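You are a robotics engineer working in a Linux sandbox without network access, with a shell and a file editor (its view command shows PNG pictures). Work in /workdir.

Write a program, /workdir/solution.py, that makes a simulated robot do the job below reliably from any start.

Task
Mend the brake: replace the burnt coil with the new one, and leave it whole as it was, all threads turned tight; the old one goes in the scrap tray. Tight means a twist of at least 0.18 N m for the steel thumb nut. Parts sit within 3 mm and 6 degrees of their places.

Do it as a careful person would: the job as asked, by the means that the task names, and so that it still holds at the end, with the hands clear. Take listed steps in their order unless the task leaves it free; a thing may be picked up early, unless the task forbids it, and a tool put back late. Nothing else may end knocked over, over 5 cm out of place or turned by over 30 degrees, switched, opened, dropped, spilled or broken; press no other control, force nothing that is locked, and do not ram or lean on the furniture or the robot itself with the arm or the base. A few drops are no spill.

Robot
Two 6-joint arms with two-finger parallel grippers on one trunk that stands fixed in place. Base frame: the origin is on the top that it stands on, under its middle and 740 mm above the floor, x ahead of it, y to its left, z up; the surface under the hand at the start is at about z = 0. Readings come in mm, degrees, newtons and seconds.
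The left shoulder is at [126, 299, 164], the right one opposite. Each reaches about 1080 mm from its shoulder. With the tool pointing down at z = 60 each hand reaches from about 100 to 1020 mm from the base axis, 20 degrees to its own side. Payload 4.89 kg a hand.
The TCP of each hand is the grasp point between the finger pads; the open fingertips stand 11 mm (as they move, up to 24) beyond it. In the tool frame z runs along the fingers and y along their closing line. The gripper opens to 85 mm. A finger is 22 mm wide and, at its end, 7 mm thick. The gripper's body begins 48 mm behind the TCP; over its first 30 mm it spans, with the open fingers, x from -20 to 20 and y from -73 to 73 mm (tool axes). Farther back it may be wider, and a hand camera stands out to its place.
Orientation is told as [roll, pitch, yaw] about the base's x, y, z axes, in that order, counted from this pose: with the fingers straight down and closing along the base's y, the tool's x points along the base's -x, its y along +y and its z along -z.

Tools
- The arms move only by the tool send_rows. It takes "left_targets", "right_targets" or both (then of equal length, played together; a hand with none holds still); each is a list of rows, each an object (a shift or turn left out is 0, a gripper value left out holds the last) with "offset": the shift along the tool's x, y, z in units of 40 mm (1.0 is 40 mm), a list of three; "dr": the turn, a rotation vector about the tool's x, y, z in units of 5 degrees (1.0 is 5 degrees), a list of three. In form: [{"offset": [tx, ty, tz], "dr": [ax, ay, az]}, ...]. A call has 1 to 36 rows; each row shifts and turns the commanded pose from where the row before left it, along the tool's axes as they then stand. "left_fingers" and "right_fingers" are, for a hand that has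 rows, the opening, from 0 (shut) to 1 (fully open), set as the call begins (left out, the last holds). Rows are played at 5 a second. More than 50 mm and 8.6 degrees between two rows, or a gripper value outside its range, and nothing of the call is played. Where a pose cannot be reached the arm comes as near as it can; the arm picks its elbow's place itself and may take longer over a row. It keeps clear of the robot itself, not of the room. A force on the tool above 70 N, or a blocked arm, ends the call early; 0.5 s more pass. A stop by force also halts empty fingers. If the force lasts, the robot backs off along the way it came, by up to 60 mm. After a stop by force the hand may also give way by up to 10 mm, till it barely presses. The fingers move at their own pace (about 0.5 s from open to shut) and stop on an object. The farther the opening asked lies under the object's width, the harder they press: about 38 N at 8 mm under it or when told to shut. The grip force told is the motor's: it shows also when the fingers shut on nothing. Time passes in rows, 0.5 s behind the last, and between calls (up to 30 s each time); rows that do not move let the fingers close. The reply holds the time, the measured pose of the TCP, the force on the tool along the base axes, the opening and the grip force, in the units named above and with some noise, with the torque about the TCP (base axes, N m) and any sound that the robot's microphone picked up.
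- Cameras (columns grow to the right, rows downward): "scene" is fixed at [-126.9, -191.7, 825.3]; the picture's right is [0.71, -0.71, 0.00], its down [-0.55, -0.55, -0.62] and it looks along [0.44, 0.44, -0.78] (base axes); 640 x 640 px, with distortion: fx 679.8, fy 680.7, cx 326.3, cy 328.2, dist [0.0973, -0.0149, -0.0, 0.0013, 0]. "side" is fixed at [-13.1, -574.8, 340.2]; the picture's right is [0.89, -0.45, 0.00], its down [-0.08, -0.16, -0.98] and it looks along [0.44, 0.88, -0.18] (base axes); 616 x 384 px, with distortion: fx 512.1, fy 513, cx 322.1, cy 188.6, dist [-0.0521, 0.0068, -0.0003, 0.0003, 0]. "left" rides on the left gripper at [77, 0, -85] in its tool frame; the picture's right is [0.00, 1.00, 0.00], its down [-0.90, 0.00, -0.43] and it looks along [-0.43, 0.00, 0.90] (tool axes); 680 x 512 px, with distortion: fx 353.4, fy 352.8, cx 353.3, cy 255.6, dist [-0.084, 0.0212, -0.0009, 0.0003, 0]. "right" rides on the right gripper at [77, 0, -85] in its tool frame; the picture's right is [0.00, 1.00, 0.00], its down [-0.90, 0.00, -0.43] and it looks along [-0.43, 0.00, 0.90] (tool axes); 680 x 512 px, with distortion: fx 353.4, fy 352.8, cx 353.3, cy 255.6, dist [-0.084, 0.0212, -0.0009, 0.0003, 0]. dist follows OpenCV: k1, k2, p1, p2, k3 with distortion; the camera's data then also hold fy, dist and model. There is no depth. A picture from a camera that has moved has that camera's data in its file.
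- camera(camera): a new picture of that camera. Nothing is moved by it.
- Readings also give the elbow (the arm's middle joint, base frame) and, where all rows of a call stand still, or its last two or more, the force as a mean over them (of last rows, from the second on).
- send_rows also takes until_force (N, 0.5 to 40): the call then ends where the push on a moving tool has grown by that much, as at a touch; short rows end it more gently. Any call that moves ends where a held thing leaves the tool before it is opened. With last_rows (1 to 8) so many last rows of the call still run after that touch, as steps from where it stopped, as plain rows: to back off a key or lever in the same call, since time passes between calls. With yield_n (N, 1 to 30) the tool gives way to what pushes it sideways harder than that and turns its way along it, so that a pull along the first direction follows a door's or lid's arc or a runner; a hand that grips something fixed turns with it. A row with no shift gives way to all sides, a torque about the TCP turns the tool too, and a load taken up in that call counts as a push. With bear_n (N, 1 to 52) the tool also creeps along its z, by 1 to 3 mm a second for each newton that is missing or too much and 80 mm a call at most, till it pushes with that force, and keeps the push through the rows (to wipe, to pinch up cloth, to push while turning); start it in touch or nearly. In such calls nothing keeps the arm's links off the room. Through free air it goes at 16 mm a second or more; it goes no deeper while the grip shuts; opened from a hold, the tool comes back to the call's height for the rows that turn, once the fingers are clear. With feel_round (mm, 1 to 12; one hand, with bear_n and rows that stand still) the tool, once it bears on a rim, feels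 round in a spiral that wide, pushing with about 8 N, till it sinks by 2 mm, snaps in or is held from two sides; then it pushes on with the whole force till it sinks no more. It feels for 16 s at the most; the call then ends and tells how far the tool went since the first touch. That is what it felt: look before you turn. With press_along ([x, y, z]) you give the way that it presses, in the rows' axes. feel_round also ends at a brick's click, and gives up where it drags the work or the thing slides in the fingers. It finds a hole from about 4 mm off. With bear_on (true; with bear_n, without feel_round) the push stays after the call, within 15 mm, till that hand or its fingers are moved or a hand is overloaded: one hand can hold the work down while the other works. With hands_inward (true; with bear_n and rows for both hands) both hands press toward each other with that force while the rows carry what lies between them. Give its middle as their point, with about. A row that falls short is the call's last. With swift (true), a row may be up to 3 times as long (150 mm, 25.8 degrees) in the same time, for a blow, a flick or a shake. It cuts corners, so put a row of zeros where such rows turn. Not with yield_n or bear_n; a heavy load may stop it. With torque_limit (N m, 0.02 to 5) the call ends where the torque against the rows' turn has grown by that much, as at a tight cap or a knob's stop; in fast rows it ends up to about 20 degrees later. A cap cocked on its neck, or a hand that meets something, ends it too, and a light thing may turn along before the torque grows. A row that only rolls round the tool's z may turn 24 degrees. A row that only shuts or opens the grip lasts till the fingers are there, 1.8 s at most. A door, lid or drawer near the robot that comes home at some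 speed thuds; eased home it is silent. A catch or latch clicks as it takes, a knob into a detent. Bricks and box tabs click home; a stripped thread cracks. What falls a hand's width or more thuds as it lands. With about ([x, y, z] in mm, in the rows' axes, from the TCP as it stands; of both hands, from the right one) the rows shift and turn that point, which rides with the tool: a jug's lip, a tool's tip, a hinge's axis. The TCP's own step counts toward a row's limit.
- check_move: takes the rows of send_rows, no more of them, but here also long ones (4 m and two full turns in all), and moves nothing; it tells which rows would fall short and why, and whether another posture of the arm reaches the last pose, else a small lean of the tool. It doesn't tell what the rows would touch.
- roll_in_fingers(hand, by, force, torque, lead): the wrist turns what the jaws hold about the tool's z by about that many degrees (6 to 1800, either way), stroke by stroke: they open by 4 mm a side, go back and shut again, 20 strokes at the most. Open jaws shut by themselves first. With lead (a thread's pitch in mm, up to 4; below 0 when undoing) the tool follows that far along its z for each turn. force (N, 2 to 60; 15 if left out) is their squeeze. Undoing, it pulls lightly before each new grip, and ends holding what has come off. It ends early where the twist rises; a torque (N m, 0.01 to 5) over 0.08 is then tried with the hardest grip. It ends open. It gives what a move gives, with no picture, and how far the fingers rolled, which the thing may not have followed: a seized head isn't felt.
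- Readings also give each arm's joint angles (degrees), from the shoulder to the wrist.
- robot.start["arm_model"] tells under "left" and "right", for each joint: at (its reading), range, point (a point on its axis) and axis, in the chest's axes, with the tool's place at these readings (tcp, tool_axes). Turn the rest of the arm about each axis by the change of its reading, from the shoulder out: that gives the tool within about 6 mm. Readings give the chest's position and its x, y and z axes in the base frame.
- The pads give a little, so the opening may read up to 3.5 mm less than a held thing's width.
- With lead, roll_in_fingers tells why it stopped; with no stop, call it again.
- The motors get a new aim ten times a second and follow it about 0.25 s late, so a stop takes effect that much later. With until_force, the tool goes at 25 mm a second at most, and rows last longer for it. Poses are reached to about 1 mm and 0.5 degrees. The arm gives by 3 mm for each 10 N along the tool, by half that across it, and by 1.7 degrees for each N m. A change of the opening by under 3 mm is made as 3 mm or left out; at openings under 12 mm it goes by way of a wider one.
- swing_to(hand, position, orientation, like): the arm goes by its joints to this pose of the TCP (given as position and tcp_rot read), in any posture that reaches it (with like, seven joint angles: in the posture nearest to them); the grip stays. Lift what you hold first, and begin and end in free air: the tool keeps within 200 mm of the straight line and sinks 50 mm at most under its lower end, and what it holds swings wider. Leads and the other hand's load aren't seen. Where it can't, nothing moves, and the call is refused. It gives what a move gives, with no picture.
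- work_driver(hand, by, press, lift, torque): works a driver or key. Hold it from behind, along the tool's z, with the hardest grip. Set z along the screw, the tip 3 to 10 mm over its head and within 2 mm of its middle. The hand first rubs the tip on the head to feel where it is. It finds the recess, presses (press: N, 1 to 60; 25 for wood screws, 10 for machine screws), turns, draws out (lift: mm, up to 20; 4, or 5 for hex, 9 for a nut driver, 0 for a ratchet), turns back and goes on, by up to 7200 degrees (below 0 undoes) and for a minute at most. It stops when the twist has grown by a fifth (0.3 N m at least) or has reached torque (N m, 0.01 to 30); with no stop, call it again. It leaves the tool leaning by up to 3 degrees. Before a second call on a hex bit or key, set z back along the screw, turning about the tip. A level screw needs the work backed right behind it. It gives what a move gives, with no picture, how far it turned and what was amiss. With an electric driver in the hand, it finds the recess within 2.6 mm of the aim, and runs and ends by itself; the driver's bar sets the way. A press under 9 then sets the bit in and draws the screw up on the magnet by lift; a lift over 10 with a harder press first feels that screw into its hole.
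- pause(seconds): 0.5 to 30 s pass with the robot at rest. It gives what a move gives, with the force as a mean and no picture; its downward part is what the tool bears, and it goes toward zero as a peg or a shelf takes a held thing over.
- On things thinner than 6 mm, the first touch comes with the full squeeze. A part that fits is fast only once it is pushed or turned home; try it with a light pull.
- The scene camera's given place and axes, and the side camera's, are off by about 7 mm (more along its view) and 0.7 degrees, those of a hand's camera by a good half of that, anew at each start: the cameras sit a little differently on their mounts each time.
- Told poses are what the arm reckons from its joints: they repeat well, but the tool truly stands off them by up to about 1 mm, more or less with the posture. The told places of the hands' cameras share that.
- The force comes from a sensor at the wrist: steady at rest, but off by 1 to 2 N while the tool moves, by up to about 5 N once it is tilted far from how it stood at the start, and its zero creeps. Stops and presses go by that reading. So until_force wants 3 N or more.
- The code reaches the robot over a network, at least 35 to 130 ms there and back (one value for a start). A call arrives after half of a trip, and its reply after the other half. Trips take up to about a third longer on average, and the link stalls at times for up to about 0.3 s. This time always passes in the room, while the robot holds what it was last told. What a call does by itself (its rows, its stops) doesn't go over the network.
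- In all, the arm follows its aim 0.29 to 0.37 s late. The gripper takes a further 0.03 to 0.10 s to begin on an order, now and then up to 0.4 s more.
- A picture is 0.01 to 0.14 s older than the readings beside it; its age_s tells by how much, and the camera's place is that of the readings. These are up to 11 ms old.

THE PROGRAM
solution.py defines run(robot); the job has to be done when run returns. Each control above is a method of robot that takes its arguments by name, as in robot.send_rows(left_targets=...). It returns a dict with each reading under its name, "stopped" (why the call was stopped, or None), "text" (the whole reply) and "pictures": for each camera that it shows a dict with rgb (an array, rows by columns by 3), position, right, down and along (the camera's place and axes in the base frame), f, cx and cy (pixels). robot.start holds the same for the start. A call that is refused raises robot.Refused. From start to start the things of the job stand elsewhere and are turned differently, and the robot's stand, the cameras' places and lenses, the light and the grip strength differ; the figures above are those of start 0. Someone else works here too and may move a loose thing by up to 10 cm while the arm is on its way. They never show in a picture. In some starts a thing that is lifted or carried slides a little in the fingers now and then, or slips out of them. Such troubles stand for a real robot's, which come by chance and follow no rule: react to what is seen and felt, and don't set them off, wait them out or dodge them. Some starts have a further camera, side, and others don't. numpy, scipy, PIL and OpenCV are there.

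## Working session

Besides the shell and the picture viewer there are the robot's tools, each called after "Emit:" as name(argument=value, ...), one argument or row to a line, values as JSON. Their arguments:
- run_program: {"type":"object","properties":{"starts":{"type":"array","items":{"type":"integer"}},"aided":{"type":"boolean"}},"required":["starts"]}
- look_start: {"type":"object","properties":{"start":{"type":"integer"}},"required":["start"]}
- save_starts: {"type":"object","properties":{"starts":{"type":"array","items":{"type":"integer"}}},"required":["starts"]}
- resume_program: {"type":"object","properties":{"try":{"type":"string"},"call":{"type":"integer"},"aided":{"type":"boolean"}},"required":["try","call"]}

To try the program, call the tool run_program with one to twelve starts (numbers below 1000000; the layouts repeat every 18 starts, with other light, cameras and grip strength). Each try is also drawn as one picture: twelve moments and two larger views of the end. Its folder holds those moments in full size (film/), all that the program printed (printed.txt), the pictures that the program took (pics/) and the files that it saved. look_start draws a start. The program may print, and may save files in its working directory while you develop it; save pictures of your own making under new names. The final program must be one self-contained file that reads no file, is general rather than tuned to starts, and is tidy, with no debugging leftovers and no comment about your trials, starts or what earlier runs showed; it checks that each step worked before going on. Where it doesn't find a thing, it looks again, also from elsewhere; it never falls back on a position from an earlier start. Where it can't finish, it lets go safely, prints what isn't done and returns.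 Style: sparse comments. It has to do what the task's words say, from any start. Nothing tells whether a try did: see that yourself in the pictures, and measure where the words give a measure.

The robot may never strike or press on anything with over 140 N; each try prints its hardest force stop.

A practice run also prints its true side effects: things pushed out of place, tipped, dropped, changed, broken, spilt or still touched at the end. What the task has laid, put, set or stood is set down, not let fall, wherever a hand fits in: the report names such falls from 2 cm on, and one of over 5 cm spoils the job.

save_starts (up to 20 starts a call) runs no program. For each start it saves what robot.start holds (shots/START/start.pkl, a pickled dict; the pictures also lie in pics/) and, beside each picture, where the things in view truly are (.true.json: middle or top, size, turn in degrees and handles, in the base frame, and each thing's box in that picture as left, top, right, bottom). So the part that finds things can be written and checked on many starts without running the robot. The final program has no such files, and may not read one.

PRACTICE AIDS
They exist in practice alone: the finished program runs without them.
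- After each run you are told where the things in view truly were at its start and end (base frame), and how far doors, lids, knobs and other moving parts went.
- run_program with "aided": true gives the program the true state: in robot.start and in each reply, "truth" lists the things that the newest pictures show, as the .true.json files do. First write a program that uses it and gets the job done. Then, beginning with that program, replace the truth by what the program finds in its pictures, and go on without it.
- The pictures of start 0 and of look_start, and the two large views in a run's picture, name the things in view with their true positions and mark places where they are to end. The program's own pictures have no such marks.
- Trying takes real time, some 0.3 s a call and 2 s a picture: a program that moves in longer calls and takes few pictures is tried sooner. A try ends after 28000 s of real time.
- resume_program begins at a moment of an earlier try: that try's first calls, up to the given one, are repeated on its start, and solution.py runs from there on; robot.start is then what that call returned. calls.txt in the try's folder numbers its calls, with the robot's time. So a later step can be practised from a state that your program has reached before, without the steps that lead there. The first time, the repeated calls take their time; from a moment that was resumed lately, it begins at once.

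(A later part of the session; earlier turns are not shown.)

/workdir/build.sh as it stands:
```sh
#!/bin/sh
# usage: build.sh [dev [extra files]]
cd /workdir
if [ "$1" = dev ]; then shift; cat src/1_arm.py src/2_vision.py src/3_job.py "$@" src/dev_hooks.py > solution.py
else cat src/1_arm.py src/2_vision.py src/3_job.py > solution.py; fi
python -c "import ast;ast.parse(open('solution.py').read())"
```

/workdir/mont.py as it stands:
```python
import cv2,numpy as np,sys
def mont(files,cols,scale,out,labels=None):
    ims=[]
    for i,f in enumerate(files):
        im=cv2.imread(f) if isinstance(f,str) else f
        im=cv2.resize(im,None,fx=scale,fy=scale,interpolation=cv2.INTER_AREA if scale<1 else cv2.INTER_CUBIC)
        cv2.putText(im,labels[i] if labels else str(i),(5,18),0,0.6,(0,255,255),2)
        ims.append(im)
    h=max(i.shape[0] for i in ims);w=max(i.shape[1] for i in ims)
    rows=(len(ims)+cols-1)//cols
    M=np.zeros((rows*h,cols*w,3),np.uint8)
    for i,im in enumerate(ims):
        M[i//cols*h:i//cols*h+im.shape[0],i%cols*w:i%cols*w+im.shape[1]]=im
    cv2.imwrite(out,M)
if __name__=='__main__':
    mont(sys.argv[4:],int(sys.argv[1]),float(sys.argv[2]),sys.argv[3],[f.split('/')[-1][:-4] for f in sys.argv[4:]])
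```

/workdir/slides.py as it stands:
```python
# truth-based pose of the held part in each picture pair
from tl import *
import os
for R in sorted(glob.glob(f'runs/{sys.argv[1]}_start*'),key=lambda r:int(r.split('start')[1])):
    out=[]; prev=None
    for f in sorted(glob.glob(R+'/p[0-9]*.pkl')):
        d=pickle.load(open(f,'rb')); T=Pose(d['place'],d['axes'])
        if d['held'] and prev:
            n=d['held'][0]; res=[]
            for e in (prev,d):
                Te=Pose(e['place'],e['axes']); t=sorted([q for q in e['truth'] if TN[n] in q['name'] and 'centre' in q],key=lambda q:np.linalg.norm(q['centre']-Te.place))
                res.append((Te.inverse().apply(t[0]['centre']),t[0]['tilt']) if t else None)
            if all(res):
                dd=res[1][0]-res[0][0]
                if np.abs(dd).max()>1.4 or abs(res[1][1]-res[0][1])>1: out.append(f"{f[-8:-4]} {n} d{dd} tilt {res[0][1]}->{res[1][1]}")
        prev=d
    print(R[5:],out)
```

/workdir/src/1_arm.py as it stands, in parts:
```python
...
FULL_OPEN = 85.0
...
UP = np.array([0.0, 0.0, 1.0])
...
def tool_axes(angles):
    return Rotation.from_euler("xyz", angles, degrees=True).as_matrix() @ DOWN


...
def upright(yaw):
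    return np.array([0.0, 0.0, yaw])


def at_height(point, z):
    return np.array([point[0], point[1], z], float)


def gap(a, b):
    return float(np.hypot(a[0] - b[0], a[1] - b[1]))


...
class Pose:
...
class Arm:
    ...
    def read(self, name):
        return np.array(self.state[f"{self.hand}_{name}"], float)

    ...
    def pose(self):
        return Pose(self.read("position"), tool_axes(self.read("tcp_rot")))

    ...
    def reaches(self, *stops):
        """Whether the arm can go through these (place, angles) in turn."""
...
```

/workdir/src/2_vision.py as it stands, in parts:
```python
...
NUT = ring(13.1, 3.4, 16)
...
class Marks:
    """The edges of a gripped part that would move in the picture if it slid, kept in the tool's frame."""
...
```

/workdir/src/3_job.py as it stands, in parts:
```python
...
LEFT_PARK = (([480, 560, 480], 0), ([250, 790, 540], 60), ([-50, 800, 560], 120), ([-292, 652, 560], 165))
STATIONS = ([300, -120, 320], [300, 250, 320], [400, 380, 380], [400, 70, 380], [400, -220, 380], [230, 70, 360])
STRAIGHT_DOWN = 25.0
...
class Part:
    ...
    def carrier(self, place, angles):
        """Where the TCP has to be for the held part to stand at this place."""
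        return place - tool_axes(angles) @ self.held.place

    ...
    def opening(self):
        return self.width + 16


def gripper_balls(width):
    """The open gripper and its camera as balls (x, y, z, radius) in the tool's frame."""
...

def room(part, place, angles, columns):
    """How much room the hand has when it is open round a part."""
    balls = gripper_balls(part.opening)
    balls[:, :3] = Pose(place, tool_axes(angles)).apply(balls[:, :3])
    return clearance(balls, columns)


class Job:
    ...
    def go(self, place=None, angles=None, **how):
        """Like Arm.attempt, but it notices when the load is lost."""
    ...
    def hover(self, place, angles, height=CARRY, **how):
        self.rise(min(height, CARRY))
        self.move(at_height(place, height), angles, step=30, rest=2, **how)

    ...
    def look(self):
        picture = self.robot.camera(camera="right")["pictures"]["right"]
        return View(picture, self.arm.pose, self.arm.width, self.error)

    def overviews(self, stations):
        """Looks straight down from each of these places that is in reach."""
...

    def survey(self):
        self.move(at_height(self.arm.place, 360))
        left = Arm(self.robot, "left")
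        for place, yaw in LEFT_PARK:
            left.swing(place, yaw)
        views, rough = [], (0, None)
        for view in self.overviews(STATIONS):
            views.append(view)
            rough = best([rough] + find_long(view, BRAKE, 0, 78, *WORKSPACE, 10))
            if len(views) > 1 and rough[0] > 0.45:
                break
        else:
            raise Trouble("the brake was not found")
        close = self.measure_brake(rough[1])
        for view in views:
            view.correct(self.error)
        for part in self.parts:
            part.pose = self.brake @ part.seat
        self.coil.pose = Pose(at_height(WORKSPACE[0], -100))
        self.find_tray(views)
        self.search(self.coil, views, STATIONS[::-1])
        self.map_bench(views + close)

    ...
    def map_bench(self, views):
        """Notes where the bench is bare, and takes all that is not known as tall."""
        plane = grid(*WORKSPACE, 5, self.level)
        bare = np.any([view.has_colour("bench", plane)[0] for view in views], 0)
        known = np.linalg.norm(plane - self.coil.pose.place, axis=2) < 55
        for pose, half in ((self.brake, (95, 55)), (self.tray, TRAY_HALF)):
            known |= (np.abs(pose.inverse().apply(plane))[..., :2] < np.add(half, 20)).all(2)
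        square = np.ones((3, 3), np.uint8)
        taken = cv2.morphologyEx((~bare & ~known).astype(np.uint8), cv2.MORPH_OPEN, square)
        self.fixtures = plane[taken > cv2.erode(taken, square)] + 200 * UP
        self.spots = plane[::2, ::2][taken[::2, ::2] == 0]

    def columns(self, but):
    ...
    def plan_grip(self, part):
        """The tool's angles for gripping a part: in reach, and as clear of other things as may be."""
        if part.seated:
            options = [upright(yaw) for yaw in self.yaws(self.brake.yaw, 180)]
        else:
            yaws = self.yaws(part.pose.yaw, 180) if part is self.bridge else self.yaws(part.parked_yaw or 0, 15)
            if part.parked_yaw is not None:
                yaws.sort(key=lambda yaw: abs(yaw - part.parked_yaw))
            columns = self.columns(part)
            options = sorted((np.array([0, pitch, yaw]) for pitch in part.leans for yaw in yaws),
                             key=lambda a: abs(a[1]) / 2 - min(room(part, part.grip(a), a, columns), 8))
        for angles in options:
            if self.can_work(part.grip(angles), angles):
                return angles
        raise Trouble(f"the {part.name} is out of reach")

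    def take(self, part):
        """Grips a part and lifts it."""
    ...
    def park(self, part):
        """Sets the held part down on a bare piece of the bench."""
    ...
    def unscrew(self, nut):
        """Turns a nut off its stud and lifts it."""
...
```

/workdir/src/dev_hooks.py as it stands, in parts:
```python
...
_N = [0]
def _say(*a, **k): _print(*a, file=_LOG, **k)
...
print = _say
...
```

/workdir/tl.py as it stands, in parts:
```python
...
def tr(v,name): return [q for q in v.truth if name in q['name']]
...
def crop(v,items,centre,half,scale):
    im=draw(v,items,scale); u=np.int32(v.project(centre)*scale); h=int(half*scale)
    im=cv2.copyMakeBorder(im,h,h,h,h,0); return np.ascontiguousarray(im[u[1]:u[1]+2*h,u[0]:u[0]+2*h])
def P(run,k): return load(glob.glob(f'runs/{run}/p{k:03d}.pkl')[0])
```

Emit:
run_program(
  starts=[9,10,11,12,13,14,15,16,17,1],
  aided=true,
)

```text
start 9: the program ran to its end; ended at 419 s after 236 calls; force stops 0; side effects: none; picture: runs/017_start9/film.png
truly, at the start (base frame, mm): spool brake body middle [225.0, 150.0, 43.0], turned -90.0 degrees; new coil middle [235.0, 308.0, 15.0], turned 45.0 degrees; steel coil shell middle [225.0, 150.0, 37.0], turned -90.0 degrees; lined brake disc middle [225.0, 150.0, 60.0], turned -90.0 degrees; orange brake bridge middle [225.0, 150.0, 73.0], turned -90.0 degrees; steel thumb nut middle [225.0, 205.0, 86.0], turned -90.0 degrees; steel thumb nut middle [225.0, 95.0, 86.0], turned -90.0 degrees; scrap tray top [174.0, -90.0, 4.0], turned -88.0 degrees; leaflet middle [514.0, 36.0, 133.0], turned -81.0 degrees
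truly, at the end (base frame, mm): spool brake body middle [225.0, 150.0, 43.0], turned -90.0 degrees; new coil middle [235.0, 308.0, 15.0], turned 45.0 degrees; steel coil shell middle [225.0, 150.0, 37.0], turned -90.0 degrees; lined brake disc middle [225.0, 150.0, 60.0], turned -90.0 degrees; orange brake bridge middle [225.0, 150.0, 73.0], turned -90.0 degrees; steel thumb nut middle [330.0, 139.0, 8.0], turned -118.0 degrees; steel thumb nut middle [393.0, 138.0, 11.0], turned 109.0 degrees; scrap tray top [174.0, -90.0, 4.0], turned -88.0 degrees; leaflet middle [518.0, 36.0, 133.0], turned -82.0 degrees; scrap tray middle [174.0, -90.0, 14.0], turned -88.0 degrees

start 10: the program ran to its end; ended at 247 s after 164 calls; force stops 0; side effects: none; picture: runs/017_start10/film.png
truly, at the start (base frame, mm): spool brake body middle [175.0, 100.0, 43.0], turned -90.0 degrees; new coil middle [299.0, 178.0, 15.0], turned -12.0 degrees; steel coil shell middle [175.0, 100.0, 37.0], turned -90.0 degrees; lined brake disc middle [175.0, 100.0, 60.0], turned -90.0 degrees; orange brake bridge middle [175.0, 100.0, 73.0], turned -90.0 degrees; steel thumb nut middle [175.0, 155.0, 86.0], turned -90.0 degrees; steel thumb nut middle [175.0, 45.0, 86.0], turned -90.0 degrees; scrap tray top [257.0, -73.0, 4.0], turned -53.0 degrees; leaflet middle [570.0, -16.0, 133.0], turned -82.0 degrees; scrap tray middle [257.0, -73.0, 14.0], turned -53.0 degrees
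truly, at the end (base frame, mm): spool brake body middle [175.0, 100.0, 43.0], turned -90.0 degrees; new coil middle [299.0, 178.0, 15.0], turned -12.0 degrees; steel coil shell middle [175.0, 100.0, 37.0], turned -90.0 degrees; lined brake disc middle [175.0, 100.0, 60.0], turned -90.0 degrees; orange brake bridge middle [175.0, 100.0, 73.0], turned -90.0 degrees; steel thumb nut middle [175.0, 155.0, 92.0], turned 63.0 degrees; steel thumb nut middle [175.0, 45.0, 86.0], turned -90.0 degrees; scrap tray top [257.0, -73.0, 4.0], turned -53.0 degrees; leaflet middle [570.0, -16.0, 133.0], turned -82.0 degrees; scrap tray middle [257.0, -73.0, 14.0], turned -53.0 degrees

start 11: the program ran to its end; ended at 803 s after 437 calls; force stops 0; side effects: none; picture: runs/017_start11/film.png
truly, at the start (base frame, mm): spool brake body middle [225.0, 50.0, 43.0], turned -90.0 degrees; new coil middle [315.0, 104.0, 15.0], turned 54.0 degrees; steel coil shell middle [225.0, 50.0, 37.0], turned -90.0 degrees; lined brake disc middle [225.0, 50.0, 60.0], turned -90.0 degrees; orange brake bridge middle [225.0, 50.0, 73.0], turned -90.0 degrees; steel thumb nut middle [225.0, 105.0, 86.0], turned -90.0 degrees; steel thumb nut middle [225.0, -5.0, 86.0], turned -90.0 degrees; scrap tray top [149.0, -193.0, 4.0], turned -62.0 degrees; leaflet middle [562.0, -13.0, 133.0], turned -99.0 degrees
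truly, at the end (base frame, mm): spool brake body middle [225.0, 50.0, 43.0], turned -90.0 degrees; new coil middle [225.0, 50.0, 35.0], turned -19.0 degrees; steel coil shell middle [225.0, 51.0, 37.0], turned -93.0 degrees; lined brake disc middle [225.0, 50.0, 60.0], turned -91.0 degrees; orange brake bridge middle [225.0, 51.0, 73.0], turned -90.0 degrees; steel thumb nut middle [225.0, 105.0, 86.0], turned 53.0 degrees; steel thumb nut middle [225.0, -5.0, 86.0], turned 19.0 degrees; burnt coil middle [153.0, -193.0, 19.0], turned -18.0 degrees; scrap tray top [149.0, -193.0, 4.0], turned -62.0 degrees; scrap tray middle [149.0, -193.0, 14.0], turned -62.0 degrees; leaflet middle [562.0, -13.0, 133.0], turned -99.0 degrees

start 12: the program ran to its end; ended at 747 s after 401 calls; force stops 0; side effects: none; picture: runs/017_start12/film.png
truly, at the start (base frame, mm): spool brake body middle [225.0, 150.0, 43.0], turned -90.0 degrees; new coil middle [293.0, 265.0, 15.0], turned -77.0 degrees; steel coil shell middle [225.0, 150.0, 37.0], turned -90.0 degrees; lined brake disc middle [225.0, 150.0, 60.0], turned -90.0 degrees; orange brake bridge middle [225.0, 150.0, 73.0], turned -90.0 degrees; steel thumb nut middle [225.0, 205.0, 86.0], turned -90.0 degrees; steel thumb nut middle [225.0, 95.0, 86.0], turned -90.0 degrees; scrap tray top [345.0, -58.0, 4.0], turned -90.0 degrees; leaflet middle [614.0, 47.0, 133.0], turned -82.0 degrees; scrap tray middle [345.0, -58.0, 14.0], turned -90.0 degrees
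truly, at the end (base frame, mm): spool brake body middle [225.0, 150.0, 43.0], turned -90.0 degrees; new coil middle [225.0, 150.0, 35.0], turned -76.0 degrees; steel coil shell middle [225.0, 149.0, 37.0], turned -90.0 degrees; lined brake disc middle [225.0, 150.0, 60.0], turned -90.0 degrees; orange brake bridge middle [225.0, 150.0, 73.0], turned -90.0 degrees; steel thumb nut middle [225.0, 205.0, 86.0], turned 85.0 degrees; steel thumb nut middle [225.0, 95.0, 86.0], turned 20.0 degrees; burnt coil middle [344.0, -61.0, 19.0], turned -90.0 degrees; scrap tray top [345.0, -58.0, 4.0], turned -90.0 degrees; scrap tray middle [345.0, -58.0, 14.0], turned -90.0 degrees; leaflet middle [614.0, 47.0, 133.0], turned -82.0 degrees

start 13: the program ran to its end; ended at 750 s after 433 calls; force stops 0; side effects: none; picture: runs/017_start13/film.png
truly, at the start (base frame, mm): spool brake body middle [125.0, 50.0, 43.0], turned -90.0 degrees; new coil middle [116.0, 256.0, 15.0], turned 14.0 degrees; steel coil shell middle [125.0, 50.0, 37.0], turned -90.0 degrees; lined brake disc middle [125.0, 50.0, 60.0], turned -90.0 degrees; orange brake bridge middle [125.0, 50.0, 73.0], turned -90.0 degrees; steel thumb nut middle [125.0, 105.0, 86.0], turned -90.0 degrees; steel thumb nut middle [125.0, -5.0, 86.0], turned -90.0 degrees; scrap tray top [129.0, -256.0, 4.0], turned -80.0 degrees; leaflet middle [462.0, 103.0, 133.0], turned -81.0 degrees
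truly, at the end (base frame, mm): spool brake body middle [125.0, 50.0, 43.0], turned -90.0 degrees; new coil middle [125.0, 50.0, 35.0], turned -31.0 degrees; steel coil shell middle [125.0, 50.0, 37.0], turned -90.0 degrees; lined brake disc middle [125.0, 50.0, 60.0], turned -90.0 degrees; orange brake bridge middle [125.0, 50.0, 73.0], turned -90.0 degrees; steel thumb nut middle [125.0, 105.0, 86.0], turned 36.0 degrees; steel thumb nut middle [125.0, -5.0, 86.0], turned 45.0 degrees; burnt coil middle [141.0, -248.0, 19.0], turned 4.0 degrees; scrap tray top [129.0, -256.0, 4.0], turned -80.0 degrees; leaflet middle [462.0, 103.0, 133.0], turned -81.0 degrees; scrap tray middle [129.0, -256.0, 14.0], turned -80.0 degrees

start 14: the program ran to its end; ended at 933 s after 580 calls; force stops 0; side effects: none; picture: runs/017_start14/film.png
truly, at the start (base frame, mm): spool brake body middle [275.0, 200.0, 43.0], turned -90.0 degrees; new coil middle [225.0, 430.0, 15.0], turned 80.0 degrees; steel coil shell middle [275.0, 200.0, 37.0], turned -90.0 degrees; lined brake disc middle [275.0, 200.0, 60.0], turned -90.0 degrees; orange brake bridge middle [275.0, 200.0, 73.0], turned -90.0 degrees; steel thumb nut middle [275.0, 255.0, 86.0], turned -90.0 degrees; steel thumb nut middle [275.0, 145.0, 86.0], turned -90.0 degrees; scrap tray top [264.0, -54.0, 4.0], turned -83.0 degrees; leaflet middle [659.0, 115.0, 133.0], turned -92.0 degrees; scrap tray middle [264.0, -54.0, 14.0], turned -83.0 degrees
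truly, at the end (base frame, mm): spool brake body middle [275.0, 200.0, 43.0], turned -90.0 degrees; new coil middle [275.0, 201.0, 35.0], turned 50.0 degrees; steel coil shell middle [274.0, 201.0, 37.0], turned -90.0 degrees; lined brake disc middle [275.0, 200.0, 60.0], turned -91.0 degrees; orange brake bridge middle [276.0, 200.0, 73.0], turned -90.0 degrees; steel thumb nut middle [388.0, 180.0, 8.0], turned 91.0 degrees; steel thumb nut middle [369.0, 128.0, 8.0], turned 26.0 degrees; burnt coil middle [266.0, -53.0, 19.0], turned -82.0 degrees; scrap tray top [264.0, -54.0, 4.0], turned -83.0 degrees; leaflet middle [659.0, 115.0, 133.0], turned -92.0 degrees; scrap tray middle [264.0, -54.0, 14.0], turned -83.0 degrees

start 15: the program ran to its end; ended at 772 s after 411 calls; force stops 0; side effects: none; picture: runs/017_start15/film.png
truly, at the start (base frame, mm): spool brake body middle [275.0, 200.0, 43.0], turned -90.0 degrees; new coil middle [161.0, 266.0, 15.0], turned -70.0 degrees; steel coil shell middle [275.0, 200.0, 37.0], turned -90.0 degrees; lined brake disc middle [275.0, 200.0, 60.0], turned -90.0 degrees; orange brake bridge middle [275.0, 200.0, 73.0], turned -90.0 degrees; steel thumb nut middle [275.0, 255.0, 86.0], turned -90.0 degrees; steel thumb nut middle [275.0, 145.0, 86.0], turned -90.0 degrees; scrap tray top [276.0, -56.0, 4.0], turned -83.0 degrees; leaflet middle [620.0, 87.0, 133.0], turned -84.0 degrees; scrap tray middle [276.0, -56.0, 14.0], turned -83.0 degrees
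truly, at the end (base frame, mm): spool brake body middle [275.0, 200.0, 43.0], turned -90.0 degrees; new coil middle [275.0, 200.0, 35.0], turned -84.0 degrees; steel coil shell middle [276.0, 200.0, 37.0], turned -90.0 degrees; lined brake disc middle [275.0, 200.0, 60.0], turned -90.0 degrees; orange brake bridge middle [275.0, 200.0, 73.0], turned -90.0 degrees; steel thumb nut middle [275.0, 255.0, 86.0], turned 55.0 degrees; steel thumb nut middle [275.0, 145.0, 86.0], turned 38.0 degrees; burnt coil middle [278.0, -57.0, 19.0], turned -82.0 degrees; scrap tray top [276.0, -56.0, 4.0], turned -83.0 degrees; scrap tray middle [276.0, -56.0, 14.0], turned -83.0 degrees; leaflet middle [620.0, 87.0, 133.0], turned -84.0 degrees

start 16: the program ran to its end; ended at 778 s after 412 calls; force stops 0; side effects: none; picture: runs/017_start16/film.png
truly, at the start (base frame, mm): spool brake body middle [225.0, 150.0, 43.0], turned -90.0 degrees; new coil middle [205.0, 427.0, 15.0], turned -94.0 degrees; steel coil shell middle [225.0, 150.0, 37.0], turned -90.0 degrees; lined brake disc middle [225.0, 150.0, 60.0], turned -90.0 degrees; orange brake bridge middle [225.0, 150.0, 73.0], turned -90.0 degrees; steel thumb nut middle [225.0, 205.0, 86.0], turned -90.0 degrees; steel thumb nut middle [225.0, 95.0, 86.0], turned -90.0 degrees; scrap tray top [156.0, -154.0, 4.0], turned -62.0 degrees; leaflet middle [572.0, 181.0, 133.0], turned -85.0 degrees
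truly, at the end (base frame, mm): spool brake body middle [225.0, 150.0, 43.0], turned -90.0 degrees; new coil middle [225.0, 150.0, 35.0], turned -138.0 degrees; steel coil shell middle [225.0, 150.0, 37.0], turned -90.0 degrees; lined brake disc middle [225.0, 150.0, 60.0], turned -90.0 degrees; orange brake bridge middle [225.0, 150.0, 73.0], turned -90.0 degrees; steel thumb nut middle [225.0, 205.0, 86.0], turned 87.0 degrees; steel thumb nut middle [225.0, 95.0, 86.0], turned 39.0 degrees; burnt coil middle [157.0, -156.0, 19.0], turned -107.0 degrees; scrap tray top [156.0, -154.0, 4.0], turned -62.0 degrees; leaflet middle [572.0, 181.0, 133.0], turned -85.0 degrees; scrap tray middle [156.0, -154.0, 14.0], turned -62.0 degrees

start 17: the program ran to its end; ended at 813 s after 433 calls; force stops 0; side effects: none; picture: runs/017_start17/film.png
truly, at the start (base frame, mm): spool brake body middle [225.0, 150.0, 43.0], turned -90.0 degrees; new coil middle [370.0, 185.0, 15.0], turned 103.0 degrees; steel coil shell middle [225.0, 150.0, 37.0], turned -90.0 degrees; lined brake disc middle [225.0, 150.0, 60.0], turned -90.0 degrees; orange brake bridge middle [225.0, 150.0, 73.0], turned -90.0 degrees; steel thumb nut middle [225.0, 205.0, 86.0], turned -90.0 degrees; steel thumb nut middle [225.0, 95.0, 86.0], turned -90.0 degrees; scrap tray top [173.0, -128.0, 4.0], turned -91.0 degrees; leaflet middle [532.0, 193.0, 133.0], turned -90.0 degrees; scrap tray middle [173.0, -128.0, 14.0], turned -91.0 degrees
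truly, at the end (base frame, mm): spool brake body middle [225.0, 150.0, 43.0], turned -90.0 degrees; new coil middle [225.0, 150.0, 35.0], turned -33.0 degrees; steel coil shell middle [225.0, 151.0, 37.0], turned -81.0 degrees; lined brake disc middle [225.0, 150.0, 60.0], turned -90.0 degrees; orange brake bridge middle [225.0, 151.0, 73.0], turned -90.0 degrees; steel thumb nut middle [225.0, 205.0, 86.0], turned 56.0 degrees; steel thumb nut middle [225.0, 95.0, 86.0], turned 39.0 degrees; burnt coil middle [175.0, -127.0, 19.0], turned -87.0 degrees; scrap tray top [173.0, -128.0, 4.0], turned -91.0 degrees; leaflet middle [532.0, 193.0, 133.0], turned -90.0 degrees; scrap tray middle [173.0, -128.0, 14.0], turned -91.0 degrees

start 1: the program ran to its end; ended at 800 s after 418 calls; force stops 0; side effects: none; picture: runs/017_start1/film.png
truly, at the start (base frame, mm): spool brake body middle [175.0, 100.0, 43.0], turned -90.0 degrees; new coil middle [110.0, 241.0, 15.0], turned -40.0 degrees; steel coil shell middle [175.0, 100.0, 37.0], turned -90.0 degrees; lined brake disc middle [175.0, 100.0, 60.0], turned -90.0 degrees; orange brake bridge middle [175.0, 100.0, 73.0], turned -90.0 degrees; steel thumb nut middle [175.0, 155.0, 86.0], turned -90.0 degrees; steel thumb nut middle [175.0, 45.0, 86.0], turned -90.0 degrees; scrap tray top [177.0, -201.0, 4.0], turned -113.0 degrees; leaflet middle [523.0, 187.0, 133.0], turned -81.0 degrees
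truly, at the end (base frame, mm): spool brake body middle [175.0, 100.0, 43.0], turned -90.0 degrees; new coil middle [174.0, 100.0, 35.0], turned -53.0 degrees; steel coil shell middle [174.0, 100.0, 37.0], turned -90.0 degrees; lined brake disc middle [175.0, 100.0, 60.0], turned -97.0 degrees; orange brake bridge middle [174.0, 100.0, 73.0], turned -90.0 degrees; steel thumb nut middle [175.0, 155.0, 86.0], turned 27.0 degrees; steel thumb nut middle [175.0, 45.0, 86.0], turned 41.0 degrees; burnt coil middle [179.0, -202.0, 19.0], turned -72.0 degrees; scrap tray top [177.0, -201.0, 4.0], turned -113.0 degrees; scrap tray middle [177.0, -201.0, 14.0], turned -113.0 degrees; leaflet middle [523.0, 187.0, 133.0], turned -81.0 degrees
```

```bash
cd /workdir
cat > odd.sh <<'E'
#!/bin/sh
# prints the unusual lines of each log of a run
for d in runs/$1_start*; do echo "== ${d#runs/}: $(grep -c . $d/log.txt) lines; $(tail -40 $d/log.txt | grep -o 'The brake is mended\|^Stopped: [^.]*\|^Traceback' | head -1)"; grep -n 'STOP\|!! \|slid True' $d/log.txt | grep -v 'it sank' | cut -c1-170 | head -${2:-4}; done
E
chmod +x odd.sh; ./odd.sh 017 4
```

```text
== 017_start1: 98 lines; The brake is mended
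26:  past p16 slid True 0.47
33:   STOP 206 send_rows stopped in row 12 (right hand): the held thing left the tool; the commanded pose is now the measured one
34:  !! lower: the coil shell slipped out of the fingers call 206 pic 19 at [249.5 -37.9  64.9]
35:  !! park: the coil shell slipped out of the fingers call 206 pic 19 at [249.5 -37.9  64.9]
== 017_start10: 20 lines; Stopped: the thumb nut could not be gripped
7:   STOP 84 send_rows stopped in row 2 (right hand): the held thing left the tool; the commanded pose is now the measured one
8:  !! unscrew: the thumb nut slipped out of the fingers call 84 pic 9 at [175.  155.1 138.8]
19:  !! take: the thumb nut could not be gripped call 163 pic 35 at [399.7  70.2 380.8]
== 017_start11: 100 lines; The brake is mended
54:  past p27 slid True 0.35
55:  !! fit_in: the coil shell slid in the fingers call 270 pic 28 at [224.7  51.  137.6]
58:  past p28 slid True 0.30
== 017_start12: 87 lines; The brake is mended
== 017_start13: 89 lines; The brake is mended
38:  past p20 slid True 0.45
== 017_start14: 172 lines; Stopped: the thumb nut could not be gripped
20:   STOP 169 send_rows stopped in row 5 (right hand): the held thing left the tool; the commanded pose is now the measured one
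21:  !! park: the bridge slipped out of the fingers call 169 pic 14 at [352.8 247.4 138.1]
43:  past p23 slid True 0.39
87:  past p42 slid True -0.06
== 017_start15: 86 lines; The brake is mended
== 017_start16: 86 lines; The brake is mended
== 017_start17: 101 lines; The brake is mended
47:  !! fit_in: the new coil would not go into its seat call 245 pic 25 at [225.3 150.7  80.3]
50:  past p25 slid True 0.27
== 017_start9: 41 lines; Stopped: the thumb nut could not be gripped
14:   STOP 152 send_rows stopped in row 13 (right hand): the held thing left the tool; the commanded pose is now the measured one
15:  !! park: the thumb nut slipped out of the fingers call 152 pic 12 at [280.4  86.9 138.1]
40:  !! take: the thumb nut could not be gripped call 234 pic 30 at [389.1 142.2 141.6]
```

```bash
cd /workdir && sed -n 16,26p runs/017_start9/log.txt | cut -c1-130; echo; sed -n 9,14p runs/017_start10/log.txt| cut -c1-130; echo;  sed -n 22,25p runs/017_start14/log.txt | cut -c1-130; sed -n 76,100p runs/017_start14/log.txt | cut -c1-130; tail -8 runs/017_start14/log.txt | cut -c1-130; python slides.py 017 | cut -c1-260; ls -l --time-style=full-iso runs/017_start*/log.txt runs/017_start*/p000.pkl | awk '{print substr($7,1,8),$9}' | sort | tr '\n' ' '
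```

```text
the thumb nut slipped out of the fingers
take thumb nut call 152 t 289 pic 12
  search p15 [389.48 138.69  -0.01]
  search p16 [389.2  140.42  -0.01]
  lower [389.2  140.42  26.24] -> None F [ 0.  -0.1  0.1]
  study_grip p17 False w 25.7 held [-0.8   0.   27.01] angles [0. 0. 0.]
  search p18 [389.58 140.51  -0.01]
  lower [389.58 140.51  26.24] -> None F [-0.4 -0.2  1.2]
  study_grip p19 False w 25.9 held [ 0.12  0.   28.61] angles [0. 0. 0.]
  search p20 [389.39 140.51  -0.01]
  lower [389.39 140.51  26.24] -> None F [ 0.1  0.  -0.1]

the thumb nut slipped out of the fingers
take thumb nut call 84 t 144 pic 9
  search p11 [151.22 226.67  -0.46]
  search p14 [151.27 227.22  -0.46]
  search p17 [150.72 226.94  -0.46]
  search p20 [151.02 226.85  -0.46]

the bridge slipped out of the fingers
take bridge call 169 t 303 pic 14
  search p14 [363.71 245.64  -0.82]
  search p15 [364.01 245.17  -0.82]
  lower [304.55 348.55  25.24] -> None F [ 0.2 -0.2 -0.1]
  study_grip p37 True w 19.8 held [26.39  0.   26.83] angles [  0.     0.   158.93]
fit_in bridge call 336 t 552 pic 38
  past p38 slid False 0.82
  lower [275.45 225.36  94.1 ] -> -0.1 F [-0.2 -1.1  0.4]
take thumb nut call 344 t 563 pic 39
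  search p39 [386.66 206.37  -0.82]
  search p40 [386.56 206.46  -0.82]
  lower [386.56 206.46  25.43] -> None F [ 0.3 -0.2 -0.1]
  study_grip p41 True w 25.6 held [ 1.4   0.   26.02] angles [ 0.   0.  76.1]
screw_on thumb nut call 357 t 586 pic 42
  past p42 slid True -0.06
  !! screw_on: the thumb nut would not start on its thread call 362 pic 43 at [274.2 253.  137.5]
the thumb nut would not start on its thread
park thumb nut call 362 t 593 pic 43
  past p43 slid True 0.19
  lower [419.05 180.9   25.2 ] -> -1.2 F [-0.1 -0.4  0.5]
take thumb nut call 373 t 609 pic 44
  search p44 [419.3  181.15  -0.82]
  lower [419.3  181.15  25.43] -> None F [-0.2 -0.5 -0.1]
  study_grip p45 True w 25.3 held [ 0.66  0.   25.92] angles [  0.    0.  136.4]
screw_on thumb nut call 383 t 624 pic 46
  past p46 slid True 0.48
  !! screw_on: the thumb nut would not start on its thread call 388 pic 47 at [275.3 253.3 138.3]
the thumb nut would not start on its thread
  search p79 [385.26 178.44  -0.82]
  lower [385.26 178.44  25.43] -> None F [ 0.  -0.3  0.1]
  study_grip p80 False w 25.6 held [-0.    0.   26.22] angles [ 0.   0.  46.3]
  search p81 [385.82 178.03  -0.82]
  lower [385.82 178.03  25.43] -> None F [-0.2 -0.5  0.2]
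  study_grip p82 False w 25.6 held [-0.33  0.   25.73] angles [ 0.   0.  46.3]
  !! take: the thumb nut could not be gripped call 578 pic 83 at [385.2 177.8 137.4]
Stopped: the thumb nut could not be gripped. Not done: tightening a thumb nut; tightening a thumb nut; checking the brake.
017_start1 ['p014 bridge d[-0.66 -0.06  2.29] tilt 0->3', 'p016 brake disc d[0.45 0.05 2.  ] tilt 0->0']
017_start9 []
017_start10 []
017_start11 ['p020 burnt coil d[ 0.82  0.22 -0.48] tilt 0->10', 'p027 coil shell d[-0.06  0.08  2.1 ] tilt 0->0']
017_start12 []
017_start13 ['p020 burnt coil d[-0.04 -0.06  0.13] tilt 0->19', 'p025 new coil d[-0.17  0.1   0.2 ] tilt 0->2']
017_start14 ['p042 thumb nut d[ 0.54 -0.33 -2.7 ] tilt 0->0', 'p066 thumb nut d[-0.42  0.44  2.29] tilt 179->180']
017_start15 []
017_start16 []
017_start17 ['p018 coil shell d[-0.1  0.4  1.7] tilt 0->0', 'p020 burnt coil d[ 0.3 -0.4  1.5] tilt 0->0', 'p024 new coil d[ 0.2  0.1 -0.1] tilt 0->6']
08:39:06 runs/017_start9/p000.pkl 08:39:08 runs/017_start10/p000.pkl 08:39:08 runs/017_start13/p000.pkl 08:39:10 runs/017_start11/p000.pkl 08:39:26 runs/017_start14/p000.pkl 08:39:27 runs/017_start1/p000.pkl 08:39:31 runs/017_start17/p000.pkl 08:39:32 runs/017_start12/p000.pkl 08:39:44 runs/017_start15/p000.pkl 08:39:47 runs/017_start16/p000.pkl 08:44:07 runs/017_start10/log.txt 08:47:32 runs/017_start9/log.txt 08:54:18 runs/017_start12/log.txt 08:54:36 runs/017_start13/log.txt 08:55:12 runs/017_start11/log.txt 08:55:21 runs/017_start1/log.txt 08:55:46 runs/017_start17/log.txt 08:55:47 runs/017_start15/log.txt 08:55:48 runs/017_start16/log.txt 08:56:49 runs/017_start14/log.txt 
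```

```bash
cd /workdir && sed -n 100,150p runs/017_start14/log.txt | grep -v "^  lower\|^the " | cut -c1-100 | sed -n 1,40p | grep -n "STOP\|slipped\|past\|False" | head -20; cat > t9.py <<'E'
from tl import *
ims=[];L=[]
for R,k in (('9',16),('9',17),('10',9),('10',11),('14',39),('14',41),('14',42),('14',45),('14',46),('14',66),('14',79),('14',80)):
    v=P('017_start'+R,k); t=sorted(tr(v,'nut'),key=lambda q:gap(q['centre'],v.tool.place))[0]
    print(R,k,t['centre'],t['tilt'],v.tool.place,end='; ')
    d=np.linalg.norm(v.camera.place-t['centre']); s=d/45
    ims.append(cv2.resize(crop(v,[],np.array(t['centre'],float),150/s,s),(300,300)));L.append(f'{R}:{k}')
mont(ims,4,1,'v/a.png',L)
E
python t9.py
```

```text
2:  past p47 slid False 0.99
6:   STOP 409 send_rows stopped in row 7 (right hand): the held thing left the tool; the commanded pos
7:  !! take: the thumb nut slipped out of the fingers call 409 pic 50 at [419.8 180.7 138.1]
11:  study_grip p52 False w 26.2 held [-0.45  0.   26.22] angles [  0.    0.  -58.6]
15:  past p55 slid True 0.46
18:  past p56 slid False 0.61
21:  study_grip p58 False w 25.9 held [-0.11  0.   25.92] angles [ 0.   0.  46.3]
23:  study_grip p60 False w 25.6 held [-0.25  0.   25.82] angles [ 0.   0.  46.3]
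25:  study_grip p62 False w 25.6 held [ 0.02  0.   25.72] angles [ 0.   0.  46.3]
29:  past p65 slid True 0.49
32:  past p66 slid True 0.43
35:  study_grip p68 False w 25.6 held [-0.2   0.   25.82] angles [ 0.   0.  46.3]
9 16 [393.0, 136.0, 11.0] 47 [389.4 138.  138.4]; 9 17 [394.0, 139.0, 12.0] 54 [388.5 140.6  27. ]; 10 9 [175.0, 155.0, 92.0] 0 [175.  155.1 138.4]; 10 11 [175.0, 45.0, 86.0] 0 [ 299.9 -120.4  319.4]; 14 39 [386.0, 207.0, 8.0] 0 [370.7 201.7 137.1]; 14 41 [387.0, 207.0, 8.0] 0 [387.4 207.6  25.2]; 14 42 [275.0, 254.0, 123.0] 0 [274.2 253.  137.5]; 14 45 [419.0, 182.0, 8.0] 0 [419.2 182.   25.1]; 14 46 [275.0, 254.0, 121.0] 0 [275.3 253.3 138.3]; 14 66 [383.0, 184.0, 119.0] 180 [381.3 182.2 137.8]; 14 79 [386.0, 181.0, 8.0] 180 [384.4 178.7 138.3]; 14 80 [387.0, 181.0, 8.0] 179 [385.2 178.5  25.4]; 
```

View /workdir/v/a.png

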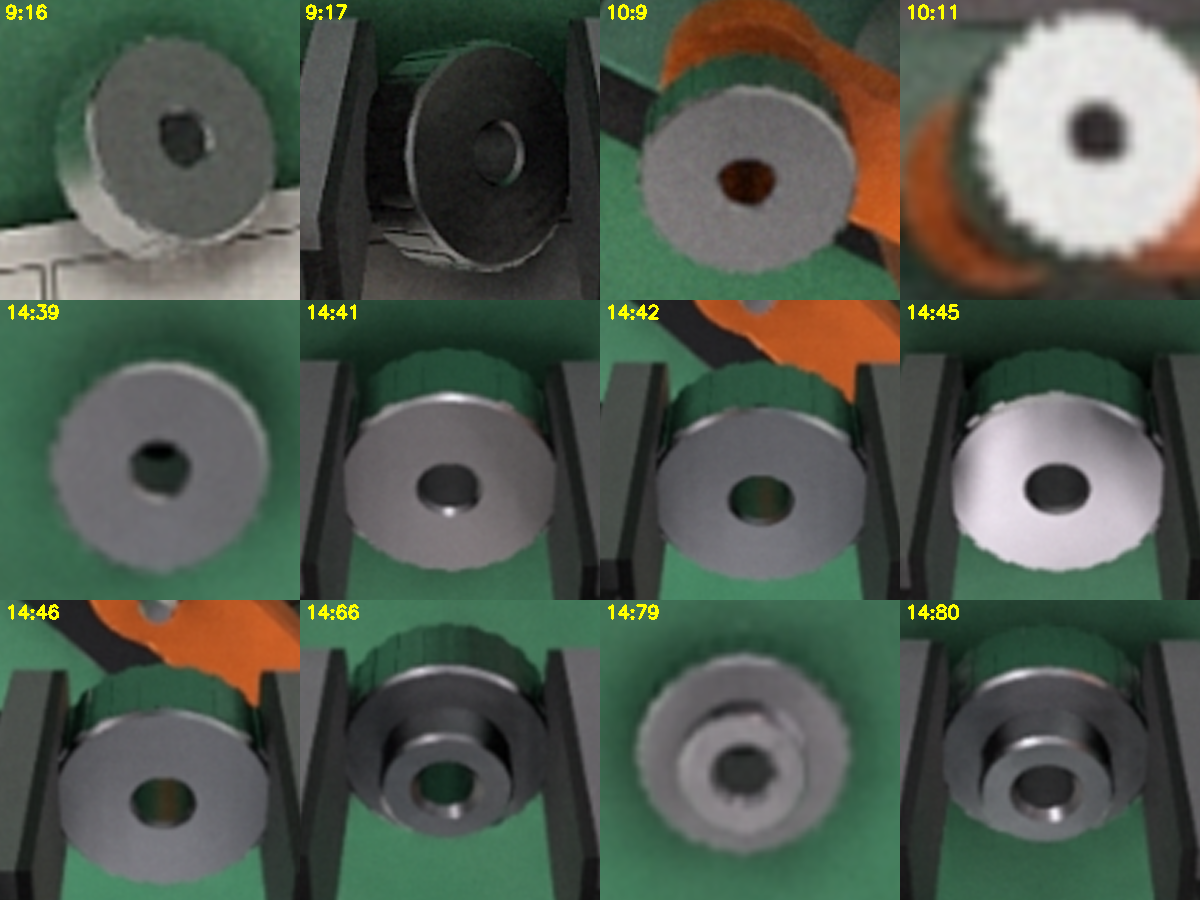

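```bash
cd /workdir
python - <<'E'
s=open('src/3_job.py').read()
s=s.replace('''    def survey(self):''','''    def views_round(self, centre):
        """Slanting views of a place, from as many sides as can be reached."""
        views, first = [], self.arm.heading - 150
        for yaw in first + 60 * np.arange(6)[::1 if self.arm.yaw < self.arm.heading else -1]:
            angles = upright(yaw)
            for back in (95, 50, 0):
                place = at_height(centre, 150) + tool_axes(angles)[:, 0] * back
                if room(FULL_OPEN, place, angles, self.fixtures) > 0 and self.arm.reaches((place, angles)):
                    self.hover(place, angles, 150, width=FULL_OPEN)
                    views.append(self.look())
                    break
        return views

    def survey(self):''')
s=s.replace('''def room(part, place, angles, columns):
    """How much room the hand has when it is open round a part."""
    balls = gripper_balls(part.opening)''','''def room(width, place, angles, columns):
    """How much room the hand has there at this opening."""
    balls = gripper_balls(width)''')
s=s.replace("room(part, part.grip","room(part.opening, part.grip").replace("room(part, place","room(part.opening, place")
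s=s.replace('''        self.fixtures = plane[taken > cv2.erode(taken, square)] + 200 * UP
        self.spots = plane[::2, ::2][taken[::2, ::2] == 0]
''','''        inward = 5 * cv2.distanceTransform(taken, cv2.DIST_L2, 3)[::2, ::2]
        self.fixtures = (plane[::2, ::2] + 2 * inward[..., None] * UP)[(inward > 0) & (inward < 140)]
        self.spots = plane[::2, ::2][inward == 0]
''').replace("and takes all that is not known as tall.","and takes all that is not known as rising steeply.")
s=s.replace("if len(views) > 1 and rough[0]","if len(views) > 2 and rough[0]")
s=s.replace("STATIONS = ([300, -120, 320], [300, 250, 320], [400, 380, 380], [400, 70, 380], [400, -220, 380], [230, 70, 360])","STATIONS = ([300, -120, 320], [420, 70, 370], [300, 250, 320], [400, 380, 380], [400, -220, 380], [230, 70, 360])")
open('src/3_job.py','w').write(s)
E
cat > src/x.py <<'E'

def run(robot):
    job = Job(robot); arm = job.arm
    job.survey()
    rng = np.random.default_rng(int(job.coil.pose.place[0] * 7))
    names = {'thumb nut': 'nut', 'bridge': 'bridge', 'brake disc': 'disc', 'coil shell': 'shell', 'burnt coil': 'burnt', 'new coil': 'new coil'}
    seen = []
    def drop(part, spread):
        at = (job.brake @ part.seat).place + [*rng.normal(0, spread, 2), 0]
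        job.hover(part.carrier(at, arm.angles), [0, 0, arm.yaw + rng.normal(0, 15)])
        job.load = None
        job.go(arm.place + [*rng.normal(0, 12, 2), 0], width=part.opening, step=20); job.go(rest=10)
        job.hover(at, [0, 25, 0], 330, width=85)
        t = [q for q in robot.camera(camera='right')['truth'] if names[part.name] in q['name'] and 'centre' in q]
        if part.shape is NUT: t = [q for q in t if not (q['centre'][2] == 86 and q['yaw'] == -90) and q['centre'] not in seen]
        if not t: _say('DROP lost', part.name); return
        seen.append(t[0]['centre']); n = _N[0]
        c = np.array(t[0]['centre']) + [*rng.normal(0, 15, 2), 0]
        views = job.views_round(c)
        _say('DROP', repr((part.name, n, len(views), c.tolist(), t[0]['centre'], t[0]['tilt'], t[0]['yaw'], [(p.name, p.pose.place.tolist(), p.pose.yaw) for p in job.parts if p is not part])))
        part.pose = Pose(np.array(t[0]['centre']) - [0, 0, part.shape.height / 2]); part.seated = False
    for nut in job.nuts:
        job.unscrew(nut); drop(nut, 22)
    for part in (job.bridge, job.disc, job.shell):
        job.take(part)
        if part is job.disc:
            job.hover([330, 0, 0], [0, 45, 200], 160) if arm.reaches(([330, 0, 160], [0, 45, 200])) else None
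            for cam in ('side', 'scene'):
                with suppress(Exception): cv2.imwrite(f'disc_{cam}.png', robot.camera(camera=cam)['pictures'][cam]['rgb'][:, :, ::-1])
            job.hover(arm.place, [0, 0, 90])
        job.park(part)
    job.take(job.burnt); drop(job.burnt, 20)
    for part in (job.shell, job.coil, job.disc, job.bridge):
        with suppress(Trouble):
            job.take(part); drop(part, 25)
    for view in job.overviews(STATIONS[:3]): pass
E
./build.sh dev src/x.py
```

```text
(no output)
```

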